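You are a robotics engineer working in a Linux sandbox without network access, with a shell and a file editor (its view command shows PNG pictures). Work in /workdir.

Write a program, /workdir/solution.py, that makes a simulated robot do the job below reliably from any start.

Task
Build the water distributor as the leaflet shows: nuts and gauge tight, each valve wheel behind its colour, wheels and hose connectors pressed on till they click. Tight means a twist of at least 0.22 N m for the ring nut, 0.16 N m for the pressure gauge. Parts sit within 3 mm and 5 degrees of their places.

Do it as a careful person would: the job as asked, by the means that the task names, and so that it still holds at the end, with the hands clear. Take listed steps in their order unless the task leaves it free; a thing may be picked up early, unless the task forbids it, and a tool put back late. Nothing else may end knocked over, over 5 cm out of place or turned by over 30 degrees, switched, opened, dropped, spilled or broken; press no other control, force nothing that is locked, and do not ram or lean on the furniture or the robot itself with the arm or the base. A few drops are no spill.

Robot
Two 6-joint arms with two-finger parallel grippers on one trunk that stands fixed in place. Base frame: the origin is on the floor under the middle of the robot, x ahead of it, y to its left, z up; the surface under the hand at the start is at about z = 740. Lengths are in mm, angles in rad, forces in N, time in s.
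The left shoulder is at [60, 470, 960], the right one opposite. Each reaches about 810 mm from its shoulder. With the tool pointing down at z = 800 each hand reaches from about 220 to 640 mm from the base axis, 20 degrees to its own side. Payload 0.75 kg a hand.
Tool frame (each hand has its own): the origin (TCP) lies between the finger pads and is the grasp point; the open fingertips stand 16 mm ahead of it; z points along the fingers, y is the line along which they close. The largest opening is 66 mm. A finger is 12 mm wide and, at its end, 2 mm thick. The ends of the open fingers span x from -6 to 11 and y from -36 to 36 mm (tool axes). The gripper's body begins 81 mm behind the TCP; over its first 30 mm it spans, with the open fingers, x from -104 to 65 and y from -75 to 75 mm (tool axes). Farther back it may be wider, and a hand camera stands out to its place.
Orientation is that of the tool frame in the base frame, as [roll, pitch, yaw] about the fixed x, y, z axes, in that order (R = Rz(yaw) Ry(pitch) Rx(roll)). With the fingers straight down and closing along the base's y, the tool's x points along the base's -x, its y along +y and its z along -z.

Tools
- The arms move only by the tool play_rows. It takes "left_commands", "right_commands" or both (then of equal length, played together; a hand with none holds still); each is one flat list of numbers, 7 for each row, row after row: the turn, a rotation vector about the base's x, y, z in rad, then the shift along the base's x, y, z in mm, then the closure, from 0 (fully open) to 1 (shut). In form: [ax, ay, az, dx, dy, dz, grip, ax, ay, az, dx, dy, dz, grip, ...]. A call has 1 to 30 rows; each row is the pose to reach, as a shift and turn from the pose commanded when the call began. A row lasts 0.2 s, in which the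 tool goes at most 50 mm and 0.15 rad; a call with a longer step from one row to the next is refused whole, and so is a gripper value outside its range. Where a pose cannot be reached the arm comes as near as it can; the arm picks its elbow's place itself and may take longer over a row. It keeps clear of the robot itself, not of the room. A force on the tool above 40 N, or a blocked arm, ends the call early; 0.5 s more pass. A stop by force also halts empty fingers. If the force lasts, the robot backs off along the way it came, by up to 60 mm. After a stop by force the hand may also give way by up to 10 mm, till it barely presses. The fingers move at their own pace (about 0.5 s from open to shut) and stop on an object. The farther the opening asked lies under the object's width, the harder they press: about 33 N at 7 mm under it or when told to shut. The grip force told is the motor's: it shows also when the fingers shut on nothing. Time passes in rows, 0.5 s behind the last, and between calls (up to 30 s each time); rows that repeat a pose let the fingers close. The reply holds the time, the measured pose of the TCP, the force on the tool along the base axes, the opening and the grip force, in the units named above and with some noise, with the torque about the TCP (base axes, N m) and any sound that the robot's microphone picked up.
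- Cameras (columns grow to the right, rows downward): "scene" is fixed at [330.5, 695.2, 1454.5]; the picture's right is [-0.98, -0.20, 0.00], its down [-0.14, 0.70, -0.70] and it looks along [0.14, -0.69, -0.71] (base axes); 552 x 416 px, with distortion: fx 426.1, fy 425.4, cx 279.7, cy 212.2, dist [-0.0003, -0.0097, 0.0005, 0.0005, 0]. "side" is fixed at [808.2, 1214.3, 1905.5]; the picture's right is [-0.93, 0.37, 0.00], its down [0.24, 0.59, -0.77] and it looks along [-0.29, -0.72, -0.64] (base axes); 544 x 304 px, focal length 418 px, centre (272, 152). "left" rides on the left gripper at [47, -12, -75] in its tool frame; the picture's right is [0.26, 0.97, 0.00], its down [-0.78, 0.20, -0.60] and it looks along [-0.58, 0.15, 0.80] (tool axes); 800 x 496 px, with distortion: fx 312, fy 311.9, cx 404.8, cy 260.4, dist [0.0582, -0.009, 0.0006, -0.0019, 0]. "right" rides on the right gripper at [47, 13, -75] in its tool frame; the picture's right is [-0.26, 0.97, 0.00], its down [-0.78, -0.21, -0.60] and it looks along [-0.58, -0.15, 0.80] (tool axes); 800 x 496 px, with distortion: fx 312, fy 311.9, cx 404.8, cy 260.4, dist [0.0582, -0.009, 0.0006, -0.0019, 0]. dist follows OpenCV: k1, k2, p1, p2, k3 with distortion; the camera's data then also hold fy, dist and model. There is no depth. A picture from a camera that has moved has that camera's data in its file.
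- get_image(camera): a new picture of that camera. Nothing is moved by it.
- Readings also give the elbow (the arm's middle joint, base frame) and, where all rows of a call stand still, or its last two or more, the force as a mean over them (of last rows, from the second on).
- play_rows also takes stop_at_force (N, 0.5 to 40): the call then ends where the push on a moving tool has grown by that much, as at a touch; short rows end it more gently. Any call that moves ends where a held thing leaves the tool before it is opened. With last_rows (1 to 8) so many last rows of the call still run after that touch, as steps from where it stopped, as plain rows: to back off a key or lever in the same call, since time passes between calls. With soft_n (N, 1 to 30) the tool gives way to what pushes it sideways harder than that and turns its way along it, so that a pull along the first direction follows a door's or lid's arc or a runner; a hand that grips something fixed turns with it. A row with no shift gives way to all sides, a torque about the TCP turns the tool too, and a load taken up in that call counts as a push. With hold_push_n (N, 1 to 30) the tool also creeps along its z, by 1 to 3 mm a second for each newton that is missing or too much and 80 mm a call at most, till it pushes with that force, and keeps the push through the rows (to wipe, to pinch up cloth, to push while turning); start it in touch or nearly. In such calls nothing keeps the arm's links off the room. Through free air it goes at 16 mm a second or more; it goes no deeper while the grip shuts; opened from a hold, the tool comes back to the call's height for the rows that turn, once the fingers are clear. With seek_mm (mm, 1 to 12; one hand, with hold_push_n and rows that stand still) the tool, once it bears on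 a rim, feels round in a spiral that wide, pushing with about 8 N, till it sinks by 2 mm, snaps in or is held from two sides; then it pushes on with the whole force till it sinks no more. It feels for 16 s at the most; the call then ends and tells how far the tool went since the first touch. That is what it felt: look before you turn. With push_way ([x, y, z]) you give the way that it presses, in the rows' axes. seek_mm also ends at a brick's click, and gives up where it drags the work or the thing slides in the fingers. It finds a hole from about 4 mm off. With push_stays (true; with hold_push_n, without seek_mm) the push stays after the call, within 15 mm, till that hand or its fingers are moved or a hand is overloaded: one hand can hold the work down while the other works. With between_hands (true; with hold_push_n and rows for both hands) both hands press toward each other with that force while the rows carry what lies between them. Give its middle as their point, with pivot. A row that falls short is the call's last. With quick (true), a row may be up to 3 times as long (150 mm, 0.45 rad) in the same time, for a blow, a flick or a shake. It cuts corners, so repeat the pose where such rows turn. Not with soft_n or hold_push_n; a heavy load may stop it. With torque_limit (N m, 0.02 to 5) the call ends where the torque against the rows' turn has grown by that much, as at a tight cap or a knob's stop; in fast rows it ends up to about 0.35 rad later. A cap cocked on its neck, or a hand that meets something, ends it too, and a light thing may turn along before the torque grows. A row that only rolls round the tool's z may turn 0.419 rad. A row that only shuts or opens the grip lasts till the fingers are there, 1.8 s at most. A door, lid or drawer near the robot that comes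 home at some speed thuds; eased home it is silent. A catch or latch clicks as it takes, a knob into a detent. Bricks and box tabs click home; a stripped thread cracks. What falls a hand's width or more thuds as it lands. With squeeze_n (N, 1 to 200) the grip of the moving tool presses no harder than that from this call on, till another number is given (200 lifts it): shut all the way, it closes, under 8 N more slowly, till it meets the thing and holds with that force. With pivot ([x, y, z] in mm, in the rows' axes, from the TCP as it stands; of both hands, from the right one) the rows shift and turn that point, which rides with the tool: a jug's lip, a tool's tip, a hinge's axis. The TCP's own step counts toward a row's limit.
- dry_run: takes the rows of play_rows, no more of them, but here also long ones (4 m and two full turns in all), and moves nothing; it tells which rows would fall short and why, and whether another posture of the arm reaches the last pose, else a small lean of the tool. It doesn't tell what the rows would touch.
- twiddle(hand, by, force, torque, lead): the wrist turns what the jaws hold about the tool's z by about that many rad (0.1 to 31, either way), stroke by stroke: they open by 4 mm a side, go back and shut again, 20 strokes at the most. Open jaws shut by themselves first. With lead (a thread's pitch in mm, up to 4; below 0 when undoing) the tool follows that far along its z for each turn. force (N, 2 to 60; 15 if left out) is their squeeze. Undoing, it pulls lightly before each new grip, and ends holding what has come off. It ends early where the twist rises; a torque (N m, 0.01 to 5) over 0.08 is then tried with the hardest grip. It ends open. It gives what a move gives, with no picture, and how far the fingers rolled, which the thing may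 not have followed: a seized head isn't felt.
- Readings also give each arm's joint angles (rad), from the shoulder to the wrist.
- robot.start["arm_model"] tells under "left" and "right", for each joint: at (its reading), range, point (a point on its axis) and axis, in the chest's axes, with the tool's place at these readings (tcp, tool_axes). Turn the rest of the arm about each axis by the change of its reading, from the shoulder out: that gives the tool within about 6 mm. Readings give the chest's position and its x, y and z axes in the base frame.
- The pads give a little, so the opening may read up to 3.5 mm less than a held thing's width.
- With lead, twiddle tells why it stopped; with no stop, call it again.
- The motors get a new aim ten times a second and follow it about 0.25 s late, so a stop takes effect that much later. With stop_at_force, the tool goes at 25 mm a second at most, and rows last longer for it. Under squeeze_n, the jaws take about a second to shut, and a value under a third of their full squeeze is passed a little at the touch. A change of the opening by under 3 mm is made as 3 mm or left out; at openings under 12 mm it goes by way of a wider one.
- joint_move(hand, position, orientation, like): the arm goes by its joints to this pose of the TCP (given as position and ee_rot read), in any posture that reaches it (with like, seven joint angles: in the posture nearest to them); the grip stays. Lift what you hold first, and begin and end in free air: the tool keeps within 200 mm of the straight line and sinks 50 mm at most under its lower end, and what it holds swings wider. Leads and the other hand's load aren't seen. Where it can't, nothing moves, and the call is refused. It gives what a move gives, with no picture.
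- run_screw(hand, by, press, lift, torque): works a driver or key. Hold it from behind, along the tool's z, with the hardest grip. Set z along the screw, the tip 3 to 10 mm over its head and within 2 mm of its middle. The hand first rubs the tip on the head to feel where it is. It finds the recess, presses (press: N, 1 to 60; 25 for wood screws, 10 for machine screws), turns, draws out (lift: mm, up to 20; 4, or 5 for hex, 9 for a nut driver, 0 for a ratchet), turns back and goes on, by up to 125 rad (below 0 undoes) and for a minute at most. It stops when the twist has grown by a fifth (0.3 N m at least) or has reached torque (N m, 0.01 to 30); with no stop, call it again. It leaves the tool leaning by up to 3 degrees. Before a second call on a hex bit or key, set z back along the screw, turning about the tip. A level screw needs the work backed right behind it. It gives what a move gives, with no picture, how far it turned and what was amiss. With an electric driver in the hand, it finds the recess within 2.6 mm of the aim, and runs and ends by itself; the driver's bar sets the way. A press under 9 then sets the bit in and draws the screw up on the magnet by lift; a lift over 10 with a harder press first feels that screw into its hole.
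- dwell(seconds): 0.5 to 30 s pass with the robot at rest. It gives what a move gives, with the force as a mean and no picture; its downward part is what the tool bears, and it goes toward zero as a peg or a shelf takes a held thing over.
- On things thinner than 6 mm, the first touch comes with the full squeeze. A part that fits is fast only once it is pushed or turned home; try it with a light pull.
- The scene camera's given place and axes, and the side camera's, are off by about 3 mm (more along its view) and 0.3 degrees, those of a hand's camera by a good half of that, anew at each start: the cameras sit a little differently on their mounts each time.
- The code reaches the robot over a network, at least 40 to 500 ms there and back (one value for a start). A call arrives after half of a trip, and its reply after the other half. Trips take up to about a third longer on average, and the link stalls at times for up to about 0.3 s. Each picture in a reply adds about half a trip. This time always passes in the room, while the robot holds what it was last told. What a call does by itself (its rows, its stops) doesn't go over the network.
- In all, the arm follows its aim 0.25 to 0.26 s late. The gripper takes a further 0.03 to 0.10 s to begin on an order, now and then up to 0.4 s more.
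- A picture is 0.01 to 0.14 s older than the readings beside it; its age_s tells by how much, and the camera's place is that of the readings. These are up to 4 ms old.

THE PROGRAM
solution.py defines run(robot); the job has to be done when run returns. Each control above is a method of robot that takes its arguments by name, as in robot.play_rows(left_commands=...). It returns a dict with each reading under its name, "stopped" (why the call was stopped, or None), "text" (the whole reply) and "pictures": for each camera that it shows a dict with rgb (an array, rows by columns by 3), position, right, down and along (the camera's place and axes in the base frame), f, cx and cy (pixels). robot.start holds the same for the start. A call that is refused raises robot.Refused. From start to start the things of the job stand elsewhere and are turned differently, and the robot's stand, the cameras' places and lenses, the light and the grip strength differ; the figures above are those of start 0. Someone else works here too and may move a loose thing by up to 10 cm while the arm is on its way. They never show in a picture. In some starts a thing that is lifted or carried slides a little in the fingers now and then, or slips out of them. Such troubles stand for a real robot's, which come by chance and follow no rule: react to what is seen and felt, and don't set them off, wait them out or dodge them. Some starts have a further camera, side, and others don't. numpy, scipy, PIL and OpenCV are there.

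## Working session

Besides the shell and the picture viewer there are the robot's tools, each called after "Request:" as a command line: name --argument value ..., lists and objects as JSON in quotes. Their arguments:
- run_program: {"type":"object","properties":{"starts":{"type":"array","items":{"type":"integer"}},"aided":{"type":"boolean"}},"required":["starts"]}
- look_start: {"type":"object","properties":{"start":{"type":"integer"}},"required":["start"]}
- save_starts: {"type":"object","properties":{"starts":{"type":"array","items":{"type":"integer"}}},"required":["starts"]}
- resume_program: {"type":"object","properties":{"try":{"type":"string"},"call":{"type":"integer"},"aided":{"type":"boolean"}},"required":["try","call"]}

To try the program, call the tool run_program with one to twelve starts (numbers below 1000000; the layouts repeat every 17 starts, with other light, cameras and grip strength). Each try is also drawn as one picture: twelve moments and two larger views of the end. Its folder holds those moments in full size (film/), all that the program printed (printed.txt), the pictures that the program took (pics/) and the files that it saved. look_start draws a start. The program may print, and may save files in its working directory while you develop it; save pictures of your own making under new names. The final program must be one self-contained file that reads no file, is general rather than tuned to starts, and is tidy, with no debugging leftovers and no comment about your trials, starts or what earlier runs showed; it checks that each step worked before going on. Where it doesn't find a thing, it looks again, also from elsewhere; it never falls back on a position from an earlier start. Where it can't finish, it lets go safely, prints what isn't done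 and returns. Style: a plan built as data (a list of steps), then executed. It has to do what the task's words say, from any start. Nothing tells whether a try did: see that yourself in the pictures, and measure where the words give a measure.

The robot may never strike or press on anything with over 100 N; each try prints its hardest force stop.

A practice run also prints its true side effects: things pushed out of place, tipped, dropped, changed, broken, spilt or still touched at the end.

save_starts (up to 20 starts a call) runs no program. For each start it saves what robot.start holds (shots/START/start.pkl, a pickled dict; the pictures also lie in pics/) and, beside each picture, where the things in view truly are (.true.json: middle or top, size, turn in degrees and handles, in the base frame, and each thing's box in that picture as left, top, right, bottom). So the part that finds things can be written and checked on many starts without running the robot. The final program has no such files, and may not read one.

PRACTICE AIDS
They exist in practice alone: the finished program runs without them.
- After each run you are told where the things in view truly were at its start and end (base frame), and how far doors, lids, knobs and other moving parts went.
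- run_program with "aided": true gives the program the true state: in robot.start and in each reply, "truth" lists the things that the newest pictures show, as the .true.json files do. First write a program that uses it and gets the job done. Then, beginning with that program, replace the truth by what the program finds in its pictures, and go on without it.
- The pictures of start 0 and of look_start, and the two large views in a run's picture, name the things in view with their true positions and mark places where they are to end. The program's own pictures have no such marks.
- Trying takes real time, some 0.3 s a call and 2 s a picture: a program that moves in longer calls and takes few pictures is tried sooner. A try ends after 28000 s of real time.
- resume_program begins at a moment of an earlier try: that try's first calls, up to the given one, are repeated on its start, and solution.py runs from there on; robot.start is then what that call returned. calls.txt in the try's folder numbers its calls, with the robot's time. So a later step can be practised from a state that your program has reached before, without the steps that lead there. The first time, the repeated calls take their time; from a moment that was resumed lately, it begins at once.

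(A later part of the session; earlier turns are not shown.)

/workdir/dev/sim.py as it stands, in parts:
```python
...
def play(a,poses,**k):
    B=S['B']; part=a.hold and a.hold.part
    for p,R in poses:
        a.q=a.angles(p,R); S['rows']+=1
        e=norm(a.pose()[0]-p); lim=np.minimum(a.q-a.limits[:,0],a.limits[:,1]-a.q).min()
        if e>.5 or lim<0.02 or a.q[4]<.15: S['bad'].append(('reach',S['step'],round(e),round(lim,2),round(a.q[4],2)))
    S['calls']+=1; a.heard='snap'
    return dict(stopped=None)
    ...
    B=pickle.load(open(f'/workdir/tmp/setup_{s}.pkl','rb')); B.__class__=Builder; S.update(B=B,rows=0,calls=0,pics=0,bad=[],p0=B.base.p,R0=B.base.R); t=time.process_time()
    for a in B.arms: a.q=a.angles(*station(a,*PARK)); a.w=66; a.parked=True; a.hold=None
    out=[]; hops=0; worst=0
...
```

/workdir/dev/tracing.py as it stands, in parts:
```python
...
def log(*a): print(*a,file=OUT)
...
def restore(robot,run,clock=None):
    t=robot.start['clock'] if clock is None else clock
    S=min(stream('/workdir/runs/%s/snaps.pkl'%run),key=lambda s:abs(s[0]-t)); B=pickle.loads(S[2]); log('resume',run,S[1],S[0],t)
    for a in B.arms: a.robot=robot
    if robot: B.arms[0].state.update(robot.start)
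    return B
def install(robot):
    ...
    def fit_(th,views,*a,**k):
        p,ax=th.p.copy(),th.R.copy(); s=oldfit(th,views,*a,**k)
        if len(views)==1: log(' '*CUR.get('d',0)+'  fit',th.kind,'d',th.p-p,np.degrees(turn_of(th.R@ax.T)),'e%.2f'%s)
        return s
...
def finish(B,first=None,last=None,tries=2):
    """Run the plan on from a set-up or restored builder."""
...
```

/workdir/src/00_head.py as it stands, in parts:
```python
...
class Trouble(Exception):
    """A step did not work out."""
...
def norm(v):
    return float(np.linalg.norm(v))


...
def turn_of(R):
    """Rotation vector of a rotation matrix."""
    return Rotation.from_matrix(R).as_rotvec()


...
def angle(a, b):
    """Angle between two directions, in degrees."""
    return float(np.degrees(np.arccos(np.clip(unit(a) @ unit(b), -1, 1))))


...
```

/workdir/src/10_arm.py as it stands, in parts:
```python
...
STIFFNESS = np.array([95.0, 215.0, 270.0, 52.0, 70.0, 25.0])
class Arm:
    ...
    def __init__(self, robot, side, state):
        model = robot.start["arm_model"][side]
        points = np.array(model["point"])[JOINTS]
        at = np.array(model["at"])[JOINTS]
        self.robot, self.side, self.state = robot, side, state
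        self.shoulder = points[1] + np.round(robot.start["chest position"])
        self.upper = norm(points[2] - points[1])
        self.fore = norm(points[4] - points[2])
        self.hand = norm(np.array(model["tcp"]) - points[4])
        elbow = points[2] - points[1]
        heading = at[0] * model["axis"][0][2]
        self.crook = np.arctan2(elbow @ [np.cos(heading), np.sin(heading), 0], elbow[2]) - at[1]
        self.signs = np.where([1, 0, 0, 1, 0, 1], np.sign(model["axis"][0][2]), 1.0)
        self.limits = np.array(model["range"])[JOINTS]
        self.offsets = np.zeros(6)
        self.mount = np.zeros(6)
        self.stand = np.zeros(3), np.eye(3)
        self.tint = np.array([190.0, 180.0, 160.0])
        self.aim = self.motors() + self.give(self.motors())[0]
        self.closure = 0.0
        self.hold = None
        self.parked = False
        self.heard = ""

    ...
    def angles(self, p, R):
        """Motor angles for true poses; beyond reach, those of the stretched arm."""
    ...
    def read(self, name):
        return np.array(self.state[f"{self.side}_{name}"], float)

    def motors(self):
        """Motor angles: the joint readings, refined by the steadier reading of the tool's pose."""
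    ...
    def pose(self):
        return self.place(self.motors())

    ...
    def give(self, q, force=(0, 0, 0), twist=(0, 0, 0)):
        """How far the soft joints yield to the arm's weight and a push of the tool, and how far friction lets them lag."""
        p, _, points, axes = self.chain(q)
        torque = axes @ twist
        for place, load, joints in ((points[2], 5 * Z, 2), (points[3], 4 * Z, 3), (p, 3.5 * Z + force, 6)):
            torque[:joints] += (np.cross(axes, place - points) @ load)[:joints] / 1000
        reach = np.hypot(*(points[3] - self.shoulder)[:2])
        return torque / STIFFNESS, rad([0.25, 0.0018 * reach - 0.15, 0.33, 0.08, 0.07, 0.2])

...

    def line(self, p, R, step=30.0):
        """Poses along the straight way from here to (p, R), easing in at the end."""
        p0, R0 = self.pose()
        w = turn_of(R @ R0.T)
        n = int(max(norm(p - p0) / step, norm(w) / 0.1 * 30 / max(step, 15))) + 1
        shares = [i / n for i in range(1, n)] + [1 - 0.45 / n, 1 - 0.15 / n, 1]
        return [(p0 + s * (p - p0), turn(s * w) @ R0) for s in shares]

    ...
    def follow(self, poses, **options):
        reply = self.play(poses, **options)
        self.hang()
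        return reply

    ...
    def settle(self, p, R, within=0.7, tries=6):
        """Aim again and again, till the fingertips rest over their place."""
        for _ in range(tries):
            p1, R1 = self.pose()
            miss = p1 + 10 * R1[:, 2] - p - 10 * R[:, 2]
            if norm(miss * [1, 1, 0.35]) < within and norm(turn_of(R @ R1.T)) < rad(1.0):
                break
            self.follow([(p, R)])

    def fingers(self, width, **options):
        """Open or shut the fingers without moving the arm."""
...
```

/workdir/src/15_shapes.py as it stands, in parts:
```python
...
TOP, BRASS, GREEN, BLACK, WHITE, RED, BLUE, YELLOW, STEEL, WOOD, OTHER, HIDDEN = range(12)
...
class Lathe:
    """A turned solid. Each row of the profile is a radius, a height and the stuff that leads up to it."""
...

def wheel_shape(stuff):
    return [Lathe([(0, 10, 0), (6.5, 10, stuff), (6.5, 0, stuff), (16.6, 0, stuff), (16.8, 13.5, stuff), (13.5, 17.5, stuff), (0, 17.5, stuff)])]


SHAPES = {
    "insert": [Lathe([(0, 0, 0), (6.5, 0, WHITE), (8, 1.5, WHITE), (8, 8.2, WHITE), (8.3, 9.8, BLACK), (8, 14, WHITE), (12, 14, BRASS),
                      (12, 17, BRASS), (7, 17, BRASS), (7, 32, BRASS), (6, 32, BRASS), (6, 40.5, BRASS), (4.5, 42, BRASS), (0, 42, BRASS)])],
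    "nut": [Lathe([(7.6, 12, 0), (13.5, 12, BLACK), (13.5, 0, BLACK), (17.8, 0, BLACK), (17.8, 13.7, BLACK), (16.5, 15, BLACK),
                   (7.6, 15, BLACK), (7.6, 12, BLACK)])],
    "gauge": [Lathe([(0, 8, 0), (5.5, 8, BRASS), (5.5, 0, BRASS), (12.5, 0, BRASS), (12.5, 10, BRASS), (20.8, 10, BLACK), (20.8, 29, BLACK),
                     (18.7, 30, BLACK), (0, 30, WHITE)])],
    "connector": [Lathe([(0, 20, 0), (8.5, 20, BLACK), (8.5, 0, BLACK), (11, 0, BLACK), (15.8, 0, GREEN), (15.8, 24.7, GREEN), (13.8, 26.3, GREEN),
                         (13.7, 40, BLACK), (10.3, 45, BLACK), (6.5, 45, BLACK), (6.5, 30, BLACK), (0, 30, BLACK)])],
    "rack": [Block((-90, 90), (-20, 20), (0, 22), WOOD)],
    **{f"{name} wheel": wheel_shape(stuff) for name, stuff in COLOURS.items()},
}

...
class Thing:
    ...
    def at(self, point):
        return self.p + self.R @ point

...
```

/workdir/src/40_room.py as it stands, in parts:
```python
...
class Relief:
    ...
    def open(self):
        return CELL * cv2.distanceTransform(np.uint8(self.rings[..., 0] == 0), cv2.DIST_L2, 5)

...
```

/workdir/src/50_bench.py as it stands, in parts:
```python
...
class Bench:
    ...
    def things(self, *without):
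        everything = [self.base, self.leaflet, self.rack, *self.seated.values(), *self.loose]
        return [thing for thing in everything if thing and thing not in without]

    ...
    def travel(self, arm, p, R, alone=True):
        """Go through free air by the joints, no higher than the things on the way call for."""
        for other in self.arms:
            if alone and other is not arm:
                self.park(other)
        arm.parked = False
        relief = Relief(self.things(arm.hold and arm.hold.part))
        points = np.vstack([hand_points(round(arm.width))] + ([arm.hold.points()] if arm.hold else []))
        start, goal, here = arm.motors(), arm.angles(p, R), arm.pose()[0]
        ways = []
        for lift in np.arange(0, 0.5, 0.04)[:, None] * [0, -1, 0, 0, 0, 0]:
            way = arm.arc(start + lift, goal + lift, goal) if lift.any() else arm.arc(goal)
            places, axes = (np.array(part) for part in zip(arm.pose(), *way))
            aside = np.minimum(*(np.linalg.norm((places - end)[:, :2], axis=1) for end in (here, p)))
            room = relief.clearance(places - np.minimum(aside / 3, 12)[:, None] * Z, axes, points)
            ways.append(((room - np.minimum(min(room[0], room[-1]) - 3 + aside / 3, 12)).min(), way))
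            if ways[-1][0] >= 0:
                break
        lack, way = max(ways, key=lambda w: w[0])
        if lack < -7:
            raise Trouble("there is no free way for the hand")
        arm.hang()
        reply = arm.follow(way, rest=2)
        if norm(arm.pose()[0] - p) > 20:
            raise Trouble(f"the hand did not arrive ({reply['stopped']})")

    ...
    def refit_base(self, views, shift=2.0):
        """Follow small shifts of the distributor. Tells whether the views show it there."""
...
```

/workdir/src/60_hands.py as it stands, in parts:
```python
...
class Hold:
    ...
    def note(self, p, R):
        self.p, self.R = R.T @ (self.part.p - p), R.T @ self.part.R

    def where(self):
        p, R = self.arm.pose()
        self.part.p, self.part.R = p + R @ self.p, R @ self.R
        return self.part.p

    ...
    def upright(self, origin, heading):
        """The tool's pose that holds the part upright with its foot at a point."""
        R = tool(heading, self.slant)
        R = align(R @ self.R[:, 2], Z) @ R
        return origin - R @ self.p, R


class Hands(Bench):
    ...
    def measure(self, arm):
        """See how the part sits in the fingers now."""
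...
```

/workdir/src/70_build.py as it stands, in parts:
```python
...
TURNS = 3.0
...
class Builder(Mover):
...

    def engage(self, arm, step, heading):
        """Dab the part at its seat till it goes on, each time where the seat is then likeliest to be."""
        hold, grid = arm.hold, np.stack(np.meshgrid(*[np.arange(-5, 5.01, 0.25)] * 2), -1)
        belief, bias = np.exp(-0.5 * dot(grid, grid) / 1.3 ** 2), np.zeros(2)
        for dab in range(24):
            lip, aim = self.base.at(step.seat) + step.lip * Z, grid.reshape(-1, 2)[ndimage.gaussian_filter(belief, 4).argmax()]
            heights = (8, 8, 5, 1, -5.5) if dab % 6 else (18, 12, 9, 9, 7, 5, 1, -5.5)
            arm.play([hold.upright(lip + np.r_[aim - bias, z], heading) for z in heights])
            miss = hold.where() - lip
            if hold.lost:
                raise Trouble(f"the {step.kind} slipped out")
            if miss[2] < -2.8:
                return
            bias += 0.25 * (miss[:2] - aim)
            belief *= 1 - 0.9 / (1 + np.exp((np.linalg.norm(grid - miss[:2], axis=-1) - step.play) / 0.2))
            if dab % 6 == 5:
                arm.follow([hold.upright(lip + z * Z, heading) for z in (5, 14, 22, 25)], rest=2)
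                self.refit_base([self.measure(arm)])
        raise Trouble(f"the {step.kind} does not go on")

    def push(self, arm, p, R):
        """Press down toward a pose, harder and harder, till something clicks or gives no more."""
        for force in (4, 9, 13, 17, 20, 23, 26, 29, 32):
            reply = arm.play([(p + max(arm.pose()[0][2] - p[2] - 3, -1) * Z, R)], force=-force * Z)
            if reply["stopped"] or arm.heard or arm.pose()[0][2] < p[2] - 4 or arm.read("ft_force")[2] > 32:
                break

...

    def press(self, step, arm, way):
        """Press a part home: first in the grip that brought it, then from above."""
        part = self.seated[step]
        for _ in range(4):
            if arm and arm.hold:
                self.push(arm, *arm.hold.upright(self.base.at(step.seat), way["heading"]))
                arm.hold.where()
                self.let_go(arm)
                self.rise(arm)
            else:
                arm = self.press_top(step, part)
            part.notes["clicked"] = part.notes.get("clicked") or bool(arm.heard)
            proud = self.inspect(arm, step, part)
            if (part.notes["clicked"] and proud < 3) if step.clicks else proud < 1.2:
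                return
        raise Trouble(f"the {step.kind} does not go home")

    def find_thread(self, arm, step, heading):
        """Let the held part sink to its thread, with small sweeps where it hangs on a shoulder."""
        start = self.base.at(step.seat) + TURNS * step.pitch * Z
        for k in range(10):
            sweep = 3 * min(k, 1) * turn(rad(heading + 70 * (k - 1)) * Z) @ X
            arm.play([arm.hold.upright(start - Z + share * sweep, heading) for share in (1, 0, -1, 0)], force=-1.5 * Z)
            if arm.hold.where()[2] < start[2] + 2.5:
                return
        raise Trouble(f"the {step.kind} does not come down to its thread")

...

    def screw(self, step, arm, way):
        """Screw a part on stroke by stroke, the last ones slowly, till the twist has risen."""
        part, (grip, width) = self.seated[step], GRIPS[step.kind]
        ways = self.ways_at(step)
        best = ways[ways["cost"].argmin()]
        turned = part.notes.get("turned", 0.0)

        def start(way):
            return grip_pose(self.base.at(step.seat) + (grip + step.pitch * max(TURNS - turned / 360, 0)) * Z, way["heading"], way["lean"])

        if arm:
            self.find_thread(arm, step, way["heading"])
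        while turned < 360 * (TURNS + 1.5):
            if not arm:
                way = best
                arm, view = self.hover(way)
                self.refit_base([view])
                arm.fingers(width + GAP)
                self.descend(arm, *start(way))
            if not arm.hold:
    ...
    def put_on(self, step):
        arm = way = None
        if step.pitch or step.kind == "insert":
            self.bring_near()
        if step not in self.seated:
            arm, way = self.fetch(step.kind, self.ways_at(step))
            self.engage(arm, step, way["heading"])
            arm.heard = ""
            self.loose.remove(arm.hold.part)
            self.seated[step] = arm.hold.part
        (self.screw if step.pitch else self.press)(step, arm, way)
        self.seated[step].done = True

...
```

```bash
cd /workdir && python3 - <<'E'
p='src/15_shapes.py'; s=open(p).read()
a=s.index('def wheel_shape'); b=s.index('    "rack"')
s=s[:a]+'''def wheel_shape(stuff):
    return [Lathe([(0, 10, 0), (6.5, 10, stuff), (6.5, 0, stuff), (16, 0, stuff), (16.8, 1.2, stuff), (16.8, 13, stuff), (13.8, 17.4, stuff),
                   (0, 17.4, stuff)])]


SHAPES = {
    "insert": [Lathe([(0, 0, 0), (7, 0, WHITE), (8, 1.3, WHITE), (8, 8.4, WHITE), (8.2, 9.6, BLACK), (8, 14.9, WHITE), (11.8, 14.9, BRASS),
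                      (11.8, 17.8, BRASS), (6.9, 17.8, BRASS), (6.9, 32, BRASS), (5.9, 32, BRASS), (5.9, 40.4, BRASS), (4.8, 42, BRASS),
                      (0, 42, BRASS)])],
    "nut": [Lathe([(7.8, 12, 0), (13.5, 12, BLACK), (13.5, 0, BLACK), (17.1, 0, BLACK), (17.85, 1.2, BLACK), (17.85, 13, BLACK),
                   (16.5, 15, BLACK), (7.8, 15, BLACK), (7.8, 12, BLACK)])],
    "gauge": [Lathe([(0, 8, 0), (5.5, 8, BRASS), (5.5, 0, BRASS), (12.9, 0, BRASS), (12.9, 12.2, BRASS), (20.3, 12.2, BLACK), (21.1, 13, BLACK),
                     (21.1, 28.3, BLACK), (18.7, 30.2, BLACK), (0, 30.2, WHITE)])],
    "connector": [Lathe([(0, 20, 0), (8.5, 20, BLACK), (8.5, 0, BLACK), (11, 0, BLACK), (14.6, 0, GREEN), (15.8, 1.5, GREEN), (15.8, 24, GREEN),
                         (13.6, 26.2, GREEN), (13.9, 39.8, BLACK), (10.8, 45, BLACK), (6.5, 45, BLACK), (6.5, 30, BLACK), (0, 30, BLACK)])],
'''+s[b:]
open(p,'w').write(s)

p='src/10_arm.py'; s=open(p).read()
s=s.replace('''        self.aim = self.motors() + self.give''','''        self.trim = np.zeros(6)
        self.aim = self.motors() + self.give''')
s=s.replace("return torque / STIFFNESS, rad(","return torque / STIFFNESS + self.trim, rad(")
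s=s.replace('''    def line(self, p, R, step=30.0):''','''    def learn(self, miss):
        """Allow from now on for a miss that the tool made hereabouts."""
        p, R = self.pose()
        self.trim = self.trim + self.angles(p - np.clip(miss, -4, 4), R) - self.angles(p, R)

    def line(self, p, R, step=30.0):''')
s=s.replace('''                break
            self.follow([(p, R)])
''','''                break
            self.learn(0.45 * miss)
            self.follow([(p, R)])
''')
open(p,'w').write(s)

p='src/50_bench.py'; s=open(p).read()
s=s.replace('''        arm.parked = False
        relief''','''        arm.parked, arm.trim = False, np.zeros(6)
        relief''')
open(p,'w').write(s)

p='src/70_build.py'; s=open(p).read()
a=s.index('    def engage'); b=s.index('    def push')
s=s[:a]+'''    def dab(self, arm, point, heading):
        """Lift the held part a little and lower its foot toward a point. Returns how far from it the foot ends."""
        arm.play([arm.hold.upright(point + z * Z, heading) for z in (13, 13, 10, 6, 2, 0)])
        if arm.hold.lost:
            raise Trouble(f"the {arm.hold.part.kind} slipped out")
        return arm.hold.where() - point

    def engage(self, arm, step, heading):
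        """Dab the part at its seat till it goes on, each time where the seat is then likeliest to be. Returns where it went on."""
        grid = np.stack(np.meshgrid(*[np.arange(-5, 5.01, 0.25)] * 2, [0.0]), -1)[:, :, 0]
        belief = np.exp(-0.5 * dot(grid, grid) / 1.2 ** 2)
        for _ in range(3):
            lip = self.base.at(step.seat) + step.lip * Z
            for gain in (0.8, 0.5):
                arm.learn(gain * self.dab(arm, lip + 6 * Z, heading))
            for _ in range(7):
                aim = grid.reshape(-1, 3)[ndimage.gaussian_filter(belief, 4).argmax()]
                miss = self.dab(arm, lip + aim - 5.5 * Z, heading)
                if miss[2] < 2.8:
                    return self.base.at(step.seat) + (aim + miss) * [1, 1, 0]
                arm.learn(miss * [0.25, 0.25, 0])
                belief *= 1 - 0.9 / (1 + np.exp((np.linalg.norm((grid - aim - miss)[..., :2], axis=-1) - step.play) / 0.2))
            arm.follow([arm.hold.upright(lip + z * Z, heading) for z in (5, 14, 22, 25)], rest=2)
            self.refit_base([self.measure(arm)])
        raise Trouble(f"the {step.kind} does not go on")

'''+s[b:]
s=s.replace("def press(self, step, arm, way):","def press(self, step, arm, way, home):")
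s=s.replace('self.push(arm, *arm.hold.upright(self.base.at(step.seat), way["heading"]))','self.push(arm, *arm.hold.upright(home, way["heading"]))')
s=s.replace("def find_thread(self, arm, step, heading):","def find_thread(self, arm, step, heading, home):")
s=s.replace("start = self.base.at(step.seat) + TURNS * step.pitch * Z","start = home + TURNS * step.pitch * Z")
s=s.replace("def screw(self, step, arm, way):","def screw(self, step, arm, way, home):")
s=s.replace('self.find_thread(arm, step, way["heading"])','self.find_thread(arm, step, way["heading"], home)')
s=s.replace("arm = way = None","arm = way = home = None")
s=s.replace('            self.engage(arm, step, way["heading"])','            home = self.engage(arm, step, way["heading"])')
s=s.replace("(step, arm, way)\n        self.seated","(step, arm, way, home)\n        self.seated")
open(p,'w').write(s)

p='src/60_hands.py'; s=open(p).read()
s=s.replace('''        hold.where()
        if hold.lost:
            raise Trouble(f"the {hold.part.kind} slipped out")
        edges = fit(hold.part, [view], self.things(hold.part), [2.5, 0.5, 2.5, 0.5, 6, 0.5], view.tool, (6, 3, 2))
        hold.note(view.p, view.tool)
''','''        hold.where()
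        if hold.lost:
            raise Trouble(f"the {hold.part.kind} slipped out")
        middle, axis = hold.part.middle, hold.part.axis
        edges = fit(hold.part, [view], self.things(hold.part), [2.5, 0.5, 2.5, 0.5, 6, 0.5], view.tool, (6, 3, 2))
        if norm(hold.part.middle - middle) > 1.5 or angle(hold.part.axis, axis) > 3.5:
            hold.note(view.p, view.tool)
        hold.where()
''')
open(p,'w').write(s)

p='dev/tracing.py'; s=open(p).read()
s=s.replace("    for a in B.arms: a.robot=robot\n","    for a in B.arms: a.robot=robot; a.trim=getattr(a,'trim',np.zeros(6))\n    for t in B.loose+list(B.seated.values()): t.solids=SHAPES[t.kind]\n")
s=s.replace("""p,ax=th.p.copy(),th.R.copy(); s=oldfit(th,views,*a,**k)
        if len(views)==1: log(' '*CUR.get('d',0)+'  fit',th.kind,'d',th.p-p,np.degrees(turn_of(th.R@ax.T)),'e%.2f'%s)""","""p,ax=th.middle.copy(),th.R.copy(); s=oldfit(th,views,*a,**k); held=views and views[0].arm.hold and views[0].arm.hold.part is th; F=views[0].tool if held else np.eye(3)
        if len(views)==1: log(' '*CUR.get('d',0)+('  heldfit' if held else '  fit'),th.kind,'d',(th.middle-p)@F,np.degrees(turn_of(th.R@ax.T))@F,'e%.2f'%s)""")
open(p,'w').write(s)
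E
sed -i 's/a.q=a.angles(\*station(a,\*PARK)); a.w=66;/a.trim=np.zeros(6); a.q=a.angles(*station(a,*PARK)); a.w=66;/' dev/sim.py
cat > solution.py <<'E'
import sys; sys.path.insert(0,'/workdir/dev')
from tracing import *
def run(robot):
    install(robot); B=restore(robot,'032_start5'); finish(B,tries=1)
E
python3 dev/sim.py 5
```

```text
5 hops 0 rows 2603 calls 373 pics 51 cpu 7 0 []
```

Request:
resume_program --try "032_start5" --call 63 --aided true

```text
start 5: the program ran to its end; ended at 441 s after 139 calls; force stops 0; side effects: none; picture: runs/035_start5/film.png
truly, at the start (base frame, mm): water distributor middle [444.0, 48.0, 767.0], turned -91.0 degrees; valve insert middle [429.0, 484.0, 761.0], turned 47.0 degrees; valve insert middle [567.0, 24.0, 761.0], turned 123.0 degrees; valve insert middle [265.0, 235.0, 761.0], turned 138.0 degrees; valve insert middle [427.0, 263.0, 761.0], turned 41.0 degrees; ring nut middle [313.0, 19.0, 747.0], turned 46.0 degrees; ring nut middle [296.0, -45.0, 747.0], turned -83.0 degrees; ring nut middle [399.0, -173.0, 747.0], turned -109.0 degrees; ring nut middle [305.0, -141.0, 747.0], turned -57.0 degrees; pressure gauge middle [298.0, 315.0, 755.0], turned -59.0 degrees; red valve wheel middle [500.0, 386.0, 749.0], turned -59.0 degrees; blue valve wheel middle [373.0, 304.0, 749.0], turned 6.0 degrees; yellow valve wheel middle [519.0, 287.0, 749.0], turned -117.0 degrees; white valve wheel middle [309.0, 389.0, 749.0], turned -74.0 degrees; hose connector middle [550.0, -69.0, 762.0], turned -85.0 degrees; hose connector middle [361.0, -295.0, 762.0], turned -74.0 degrees
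truly, at the end (base frame, mm): water distributor middle [444.0, 48.0, 767.0], turned -91.0 degrees; valve insert middle [477.0, 49.0, 801.0], turned -73.0 degrees; valve insert middle [567.0, 24.0, 761.0], turned 123.0 degrees; valve insert middle [479.0, 115.0, 800.0], turned -58.0 degrees; valve insert middle [386.0, 371.0, 761.0], turned 86.0 degrees; ring nut middle [313.0, 19.0, 747.0], turned 46.0 degrees; ring nut middle [296.0, -45.0, 747.0], turned -83.0 degrees; ring nut middle [399.0, -173.0, 747.0], turned -109.0 degrees; ring nut middle [305.0, -141.0, 747.0], turned -57.0 degrees; pressure gauge middle [298.0, 315.0, 755.0], turned -59.0 degrees; red valve wheel middle [500.0, 386.0, 749.0], turned -59.0 degrees; blue valve wheel middle [373.0, 304.0, 749.0], turned 6.0 degrees; yellow valve wheel middle [519.0, 287.0, 749.0], turned -117.0 degrees; white valve wheel middle [309.0, 389.0, 749.0], turned -74.0 degrees; hose connector middle [550.0, -69.0, 762.0], turned -85.0 degrees; hose connector middle [361.0, -295.0, 762.0], turned -74.0 degrees
insert 3: the insert does not go on
STOP insert 3 failed 1 times
done 2 cpu 6
```

```bash
cd /workdir && cat > dev/o.sh <<'E'
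#!/bin/bash
# o.sh RUN FROM-REGEX [N] : compact log
awk -v p="$2" '$0~p{f=1} f' /workdir/runs/$1*/out.txt | grep -v -e '> refit_base' -e '< refit_base True' -e '> measure' -e '< fetch' -e '^SNAP' | sed -E 's/ +/ /g; s/\[ /[/g; s/ \]/]/g; s/\. / /g; s/\.\]/]/g; s/-0 /0 /g; s/ T \[[^ ]+ [^ ]+ ([^ ]+)\]/ T\1/' | head -${3:-80} | cut -c1-170
E
chmod +x dev/o.sh; dev/o.sh 035 'put_on insert 1' 135
```

```text
> put_on insert 1
 > fetch insert [422]
 > pick insert[262.5 235 740.2] t0 <L [262 235 767] h0 l-4 s-4 sw0 r-1 c0.2/0.2>
  151 R11 [265.1 -420.8 949.3] h-0.2 l-0.6 F [0 2 -3] T-0.04 w66.0 
  155 L12 [261.8 236.1 817.4] h-0.0 l-3.8 F [-3 4 1] T-0.04 w66.0 
  pic 0 left 
 fit insert d [0.3 0.16 0] [0 0 0] e1.00
  157 L3 [261.6 235.4 817.2] h0.1 l-3.8 F [-2 3 0] T0 w27.0 
  160 L10 [264.1 233.8 768.4] h0.4 l-3.8 F [0 0 3] T0 w27.0 
  161 L2 [261.7 234.2 767.1] h-0.2 l-4.1 F [2 -2 0] T0.05 w27.0 
  163 L2 [262.5 236.4 766.5] h-0.3 l-4.2 F [0 0 0] T0.03 w27.0 
  164 L2 [262.5 238.4 766.6] h0.5 l-4.1 F [-2 3 -0] T-0.03 w27.0 
  166 L2 [263.5 234.2 767.7] h-0.0 l-3.7 F [-2 3 -0] T0.04 w27.0 
  167 L2 [261.4 233.8 767.7] h-0.1 l-4.2 F [-1 -1 1] T0.05 w27.0 
  168 L2 [263.7 234.2 767.8] h-0.2 l-4.0 F [1 -2 1] T0.1 w27.0 
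  170 L3 [263.7 234.3 767.8] h-0.3 l-4.0 F [1 -2 1] T0.09 w12.7 
  172 L7 [261.7 236.4 781.5] h-0.5 l-4.0 F [-1 0 -4] T-0.02 w12.7 
 > carry L [422]
  179 L30 [441.6 127.1 838.8] h-153.5 l-1.8 F [-6 5 -0] T0.05 w12.7 
  183 L12 seat[3.1 -2.3 50.2] h164.8 l-4.4 F [-2 2 1] T0.04 w12.7 
  pic 1 left 
 heldfit insert d [0.07 0.22 -0.36] [0.03 -1.36 0] e0.91
 pinch [3.5 0 9.62] slant -4.0 y -0.0
 fit distributor d [0.05 -0.06 -0.01] [0 0 0.23] e0.93
 < carry <L [478 116 806] h165 l-4 s-4 sw0 r-1 c0.2/0.2>
 > engage L insert 1 165.00
  186 L7 seat[1.2 -0.7 21.2] h165.1 l-3.8 F [0 0 2] T-0.04 w12.7 
  188 L7 seat[0.4 -0.6 21.3] h165.1 l-3.9 F [0 0 1] T-0.04 w12.7 
  191 L7 seat[0.6 0.1 13.4] h165.0 l-3.9 F [-1 1 5] T-0.01 w12.7 
  193 L7 seat[0.2 0 12.9] h165.1 l-4.0 F [-3 3 5] T-0.02 w12.7 
  196 L7 seat[-0.2 0.3 12.9] h165.0 l-4.1 F [-3 2 5] T-0.03 w12.7 
  198 L7 seat[-1.4 0.3 12.7] h165.0 l-3.8 F [-4 4 6] T0.07 w12.7 
  200 L7 seat[-1 0.1 11.4] h165.0 l-3.6 F [-6 5 5] T0.02 w12.7 
 < engage [477.1 116.2 779]
 > push L [473.1 117.3 815.3] [3]
  202 L2 seat[-0.6 -0.2 10] h165.0 l-4.0 F [5 -4 8] T-0.02 w12.7 
  203 L2 seat[-1.1 0.4 6.4] h164.9 l-3.7 F [-2 1 14] T-0.03 w12.7 
  204 L2 seat[-0.7 0.5 4.6] h164.9 l-3.9 F [2 -3 13] T0 w12.7 
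  206 L2 seat[-0.9 0 -0.4] h164.9 l-3.8 F [2 -1 20] T0.05 w12.7 
  207 L2 seat[-0.9 -0.1 -0.6] h164.9 l-3.9 F [6 -4 16] T0.07 w12.7 
  209 L2 seat[-0.8 0 -2.1] h164.9 l-3.9 F [0 0 21] T0.03 w12.7 
  210 L2 seat[-0.8 0 -2.1] h164.9 l-3.9 F [4 -3 21] T0.04 w12.7 
  211 L2 seat[-0.8 0 -2.1] h164.9 l-3.9 F [1 0 21] T0.05 w12.7 
  213 L2 seat[-0.8 0 -2.2] h164.9 l-3.9 F [0 0 23] T0.09 w12.7 
  214 L3 seat[-1 0.2 -1.9] h164.9 l-3.9 F [-2 2 -2] T-0.03 w12.7 
  216 L3 seat[-1.9 0.9 -1.9] h165.0 l-3.6 F [-3 2 -0] T0.02 w26.7 
  218 L7 seat[-2.4 0.6 69.2] h165.1 l-3.6 F [0 1 -3] T-0.03 w26.7 
 > inspect L insert 1 insert[477.3 116.1 776.8] t0
  220 L3 seat[-2.5 0.2 69.7] h165.1 l-3.6 F [0 0 -2] T0.03 w65.7 
  pic 2 left 
 fit distributor d [0 -0.04 -0.02] [0 0 -0.05] e0.90
 fit insert d [-0.01 -0.03 1.56] [0 0 0] e1.00
 < inspect 1.56
 > press_top insert 1 insert[478.2 116 780.5] t0
  228 L30 seat[-4.7 1.8 87.4] h-25.0 l3.3 F [2 -2 -3] T-0.06 w65.7 
  234 L25 seat[2.6 -3.8 102.8] h104.8 l-9.0 F [8 -7 -1] T-0.08 w65.7 
  pic 3 left 
 fit distributor d [0.54 0.06 -0.01] [0 0 0.04] e0.90
  237 L3 seat[2.4 -3.5 102.7] h104.8 l-9.0 F [8 -6 -0] T0.01 w0.0 
  240 L10 seat[3.2 -1.3 54.9] h105.5 l-7.9 F [2 -1 1] T0.04 w0.0 
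  242 L2 seat[-1 -5.9 54.9] h105.0 l-7.9 F [1 1 -1] T-0.07 w0.0 
  243 L2 seat[0.4 -5.8 56.5] h105.0 l-7.8 F [-4 4 0] T-0.05 w0.0 
  244 L2 seat[2.1 -5.9 56.6] h105.2 l-8.1 F [0 -2 1] T-0.01 w0.0 
  246 L2 seat[1.3 -4.8 53.5] h105.0 l-8.2 F [4 -4 0] T0.04 w0.0 
 > push L [478.9 115.4 837.3] [3]
  247 L2 seat[-0.6 -3.9 49.8] h104.8 l-7.9 F [1 0 7] T0.03 w0.0 
  249 L2 seat[-0.5 -4 49.5] h104.9 l-8.0 F [0 1 15] T0.04 w0.0 
  250 L2 seat[-0.3 -4 49.5] h104.8 l-8.0 F [2 -1 21] T-0.01 w0.0 
  251 L2 seat[-0.3 -4 49.4] h104.8 l-8.0 F [-2 2 25] T-0.05 w0.0 
  253 L2 seat[-0.2 -4 49.3] h104.9 l-8.0 F [2 0 30] T-0.01 w0.0 
  254 L2 seat[-0.3 -4 49.3] h104.9 l-8.0 F [-5 5 28] T0.01 w0.0 
  256 L2 seat[-0.3 -4 49.3] h105.0 l-8.0 F [-2 2 32] T-0.07 w0.0 
  257 L3 seat[-0.6 -3.9 49.7] h105.0 l-8.0 F [3 -2 4] T0.04 w0.0 
  259 L7 seat[-3 -3.2 91] h104.6 l-7.6 F [1 -1 -4] T0 w0.0 
  261 L3 seat[-3 -3.6 92.3] h104.7 l-7.8 F [2 -2 -2] T-0.03 w65.7 
 > inspect L insert 1 insert[478.7 116.1 780.6] t0
  pic 4 left 
 fit distributor d [-0.06 -0.07 -0.01] [0 0 0.03] e0.89
 fit insert d [-0.02 -0.02 -0.4] [0 0 0] e0.80
 < inspect 1.16
> put_on insert 2
 > fetch insert [312]
 > pick insert[423.8 485.6 740.1] t0 <L [424 486 767] h75 l16 s16 sw0 r-1 c0.3/0.3>
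  267 L17 [426.8 486.9 815] h75.0 l15.6 F [4 -1 -2] T0.07 w65.7 
  pic 5 left 
 fit insert d [0.09 0.5 0] [0 0 -0] e0.90
  269 L3 [426.9 486.9 815.4] h75.0 l15.7 F [4 -1 -4] T0.06 w26.7 
  272 L10 [424.2 489 768.1] h74.9 l16.3 F [1 0 1] T0 w26.7 
  274 L2 [421.7 485.7 765.8] h75.0 l16.0 F [-5 1 1] T-0.08 w26.7 
  275 L2 [423.3 484.9 765.7] h75.1 l15.8 F [-1 0 -3] T0.03 w26.7 
  276 L2 [422.7 486.5 767] h75.2 l16.0 F [1 -1 -4] T0.03 w26.7 
  278 L2 [422.3 486.7 767.2] h75.5 l16.0 F [-2 0 -1] T0.02 w26.7 
  279 L2 [427 486.5 768.2] h74.7 l16.2 F [0 0 1] T0.03 w26.7 
  281 L2 [425.5 486 767.5] h75.0 l16.0 F [4 -1 1] T-0.01 w26.7 
  282 L3 [425.1 486.2 768.4] h75.2 l16.0 F [0 0 0] T0.07 w12.7 
  285 L7 [425 484.3 784.3] h75.2 l15.7 F [2 0 -5] T0 w12.7 
 > carry L [312]
  291 L26 seat[0.3 2 47.4] h-44.8 l16.1 F [-5 4 1] T0.07 w12.7 
  pic 6 left 
 heldfit insert d [-0.05 0.29 -0.55] [0.07 -2.09 -0.02] e0.92
 pinch [3.33 0 10.17] slant 16.0 y -0.0
 fit distributor d [-0.36 0.34 -0.02] [0 0 -0.08] e0.89
 < carry <L [478 50 806] h315 l16 s16 sw0 r-1 c0.3/0.3>
 > engage L insert 2 315.00
  294 L7 seat[1.3 -1.1 22.5] h-45.3 l16.2 F [0 0 1] T0 w12.7 
  297 L7 seat[0.4 -0.3 20.5] h-45.2 l16.2 F [2 -1 2] T-0.04 w12.7 
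  299 L7 seat[-0.3 -0.2 11.4] h-45.2 l16.3 F [-2 1 2] T-0.02 w12.7 
 < engage [477.4 50.1 779]
 > push L [477.6 49.8 816.7] [3]
  301 L2 seat[0.1 -0.8 9.3] h-45.3 l16.3 F [-4 6 7] T-0.01 w12.7 
  302 L2 seat[0.2 -0.7 7.6] h-45.3 l16.4 F [1 -3 14] T0 w12.7 
  303 L2 seat[0.3 -0.8 5] h-45.3 l16.2 F [-3 5 17] T0.03 w12.7 
  305 L2 seat[-0.3 -0.3 0.7] h-45.3 l16.3 F [-2 2 19] T0 w12.7 
  306 L2 seat[-0.6 -0.5 -1.4] h-45.3 l16.2 F [-3 3 22] T0.02 w12.7 
  308 L2 seat[-0.6 -0.5 -1.5] h-45.3 l16.0 F [-3 4 25] T0.05 w12.7 
  309 L2 seat[-0.7 -0.6 -1.5] h-45.3 l16.0 F [0 0 25] T0.03 w12.7 
  310 L2 seat[-0.7 -0.6 -1.5] h-45.3 l16.0 F [3 -3 27] T0.07 w12.7 
  312 L2 seat[-0.7 -0.6 -1.6] h-45.3 l16.0 F [2 -2 29] T0.04 w12.7 
  313 L3 seat[-0.7 -0.6 -1.4] h-45.3 l16.0 F [-2 1 4] T0.13 w12.7 
  315 L3 seat[-0.5 -0.9 -1] h-45.5 l16.1 F [0 -1 -1] T0.03 w26.7 
  317 L7 seat[-1.6 -1.1 70.1] h-45.9 l16.2 F [0 0 -4] T0 w26.7 
 > inspect L insert 2 insert[477 49.7 777.4] t0
  319 L3 seat[-1.4 -1.2 72.2] h-45.9 l16.1 F [-1 1 -3] T0 w65.7 
  pic 7 left 
 fit distributor d [0.1 -0.09 -0.02] [0 0 -0.1] e0.90
 fit insert d [-0.12 -0.14 -2.84] [0 0 0] e1.00
 < inspect -2.84
> put_on insert 3
 > fetch insert [298]
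 > pick insert[424.1 263.9 740] t0 <L [424 264 767] h30 l28 s28 sw0 r-1 c0.5/0.5>
  325 L21 [425.4 261.2 813.2] h29.9 l28.6 F [-1 1 2] T-0.03 w65.7 
  pic 8 left 
 fit insert d [0.23 0.28 -0] [0 0 0] e0.85
  328 L3 [425.5 260.9 812.8] h29.8 l28.5 F [-1 -1 0] T0.03 w26.7 
  331 L10 [426 263.7 768] h29.9 l28.2 F [0 0 3] T0.02 w26.7 
```

```bash
cd /workdir && wc -l src/*.py && ls runs | tail -5
```

```text
   67 src/00_head.py
  208 src/10_arm.py
  199 src/15_shapes.py
  213 src/20_view.py
   52 src/30_fit.py
  199 src/35_find.py
   92 src/40_room.py
  107 src/45_route.py
  165 src/50_bench.py
  180 src/60_hands.py
   85 src/65_drag.py
  216 src/70_build.py
   31 src/80_plan.py
 1814 total
031_start9
032_start5
033_start5
034_start5
035_start5
```

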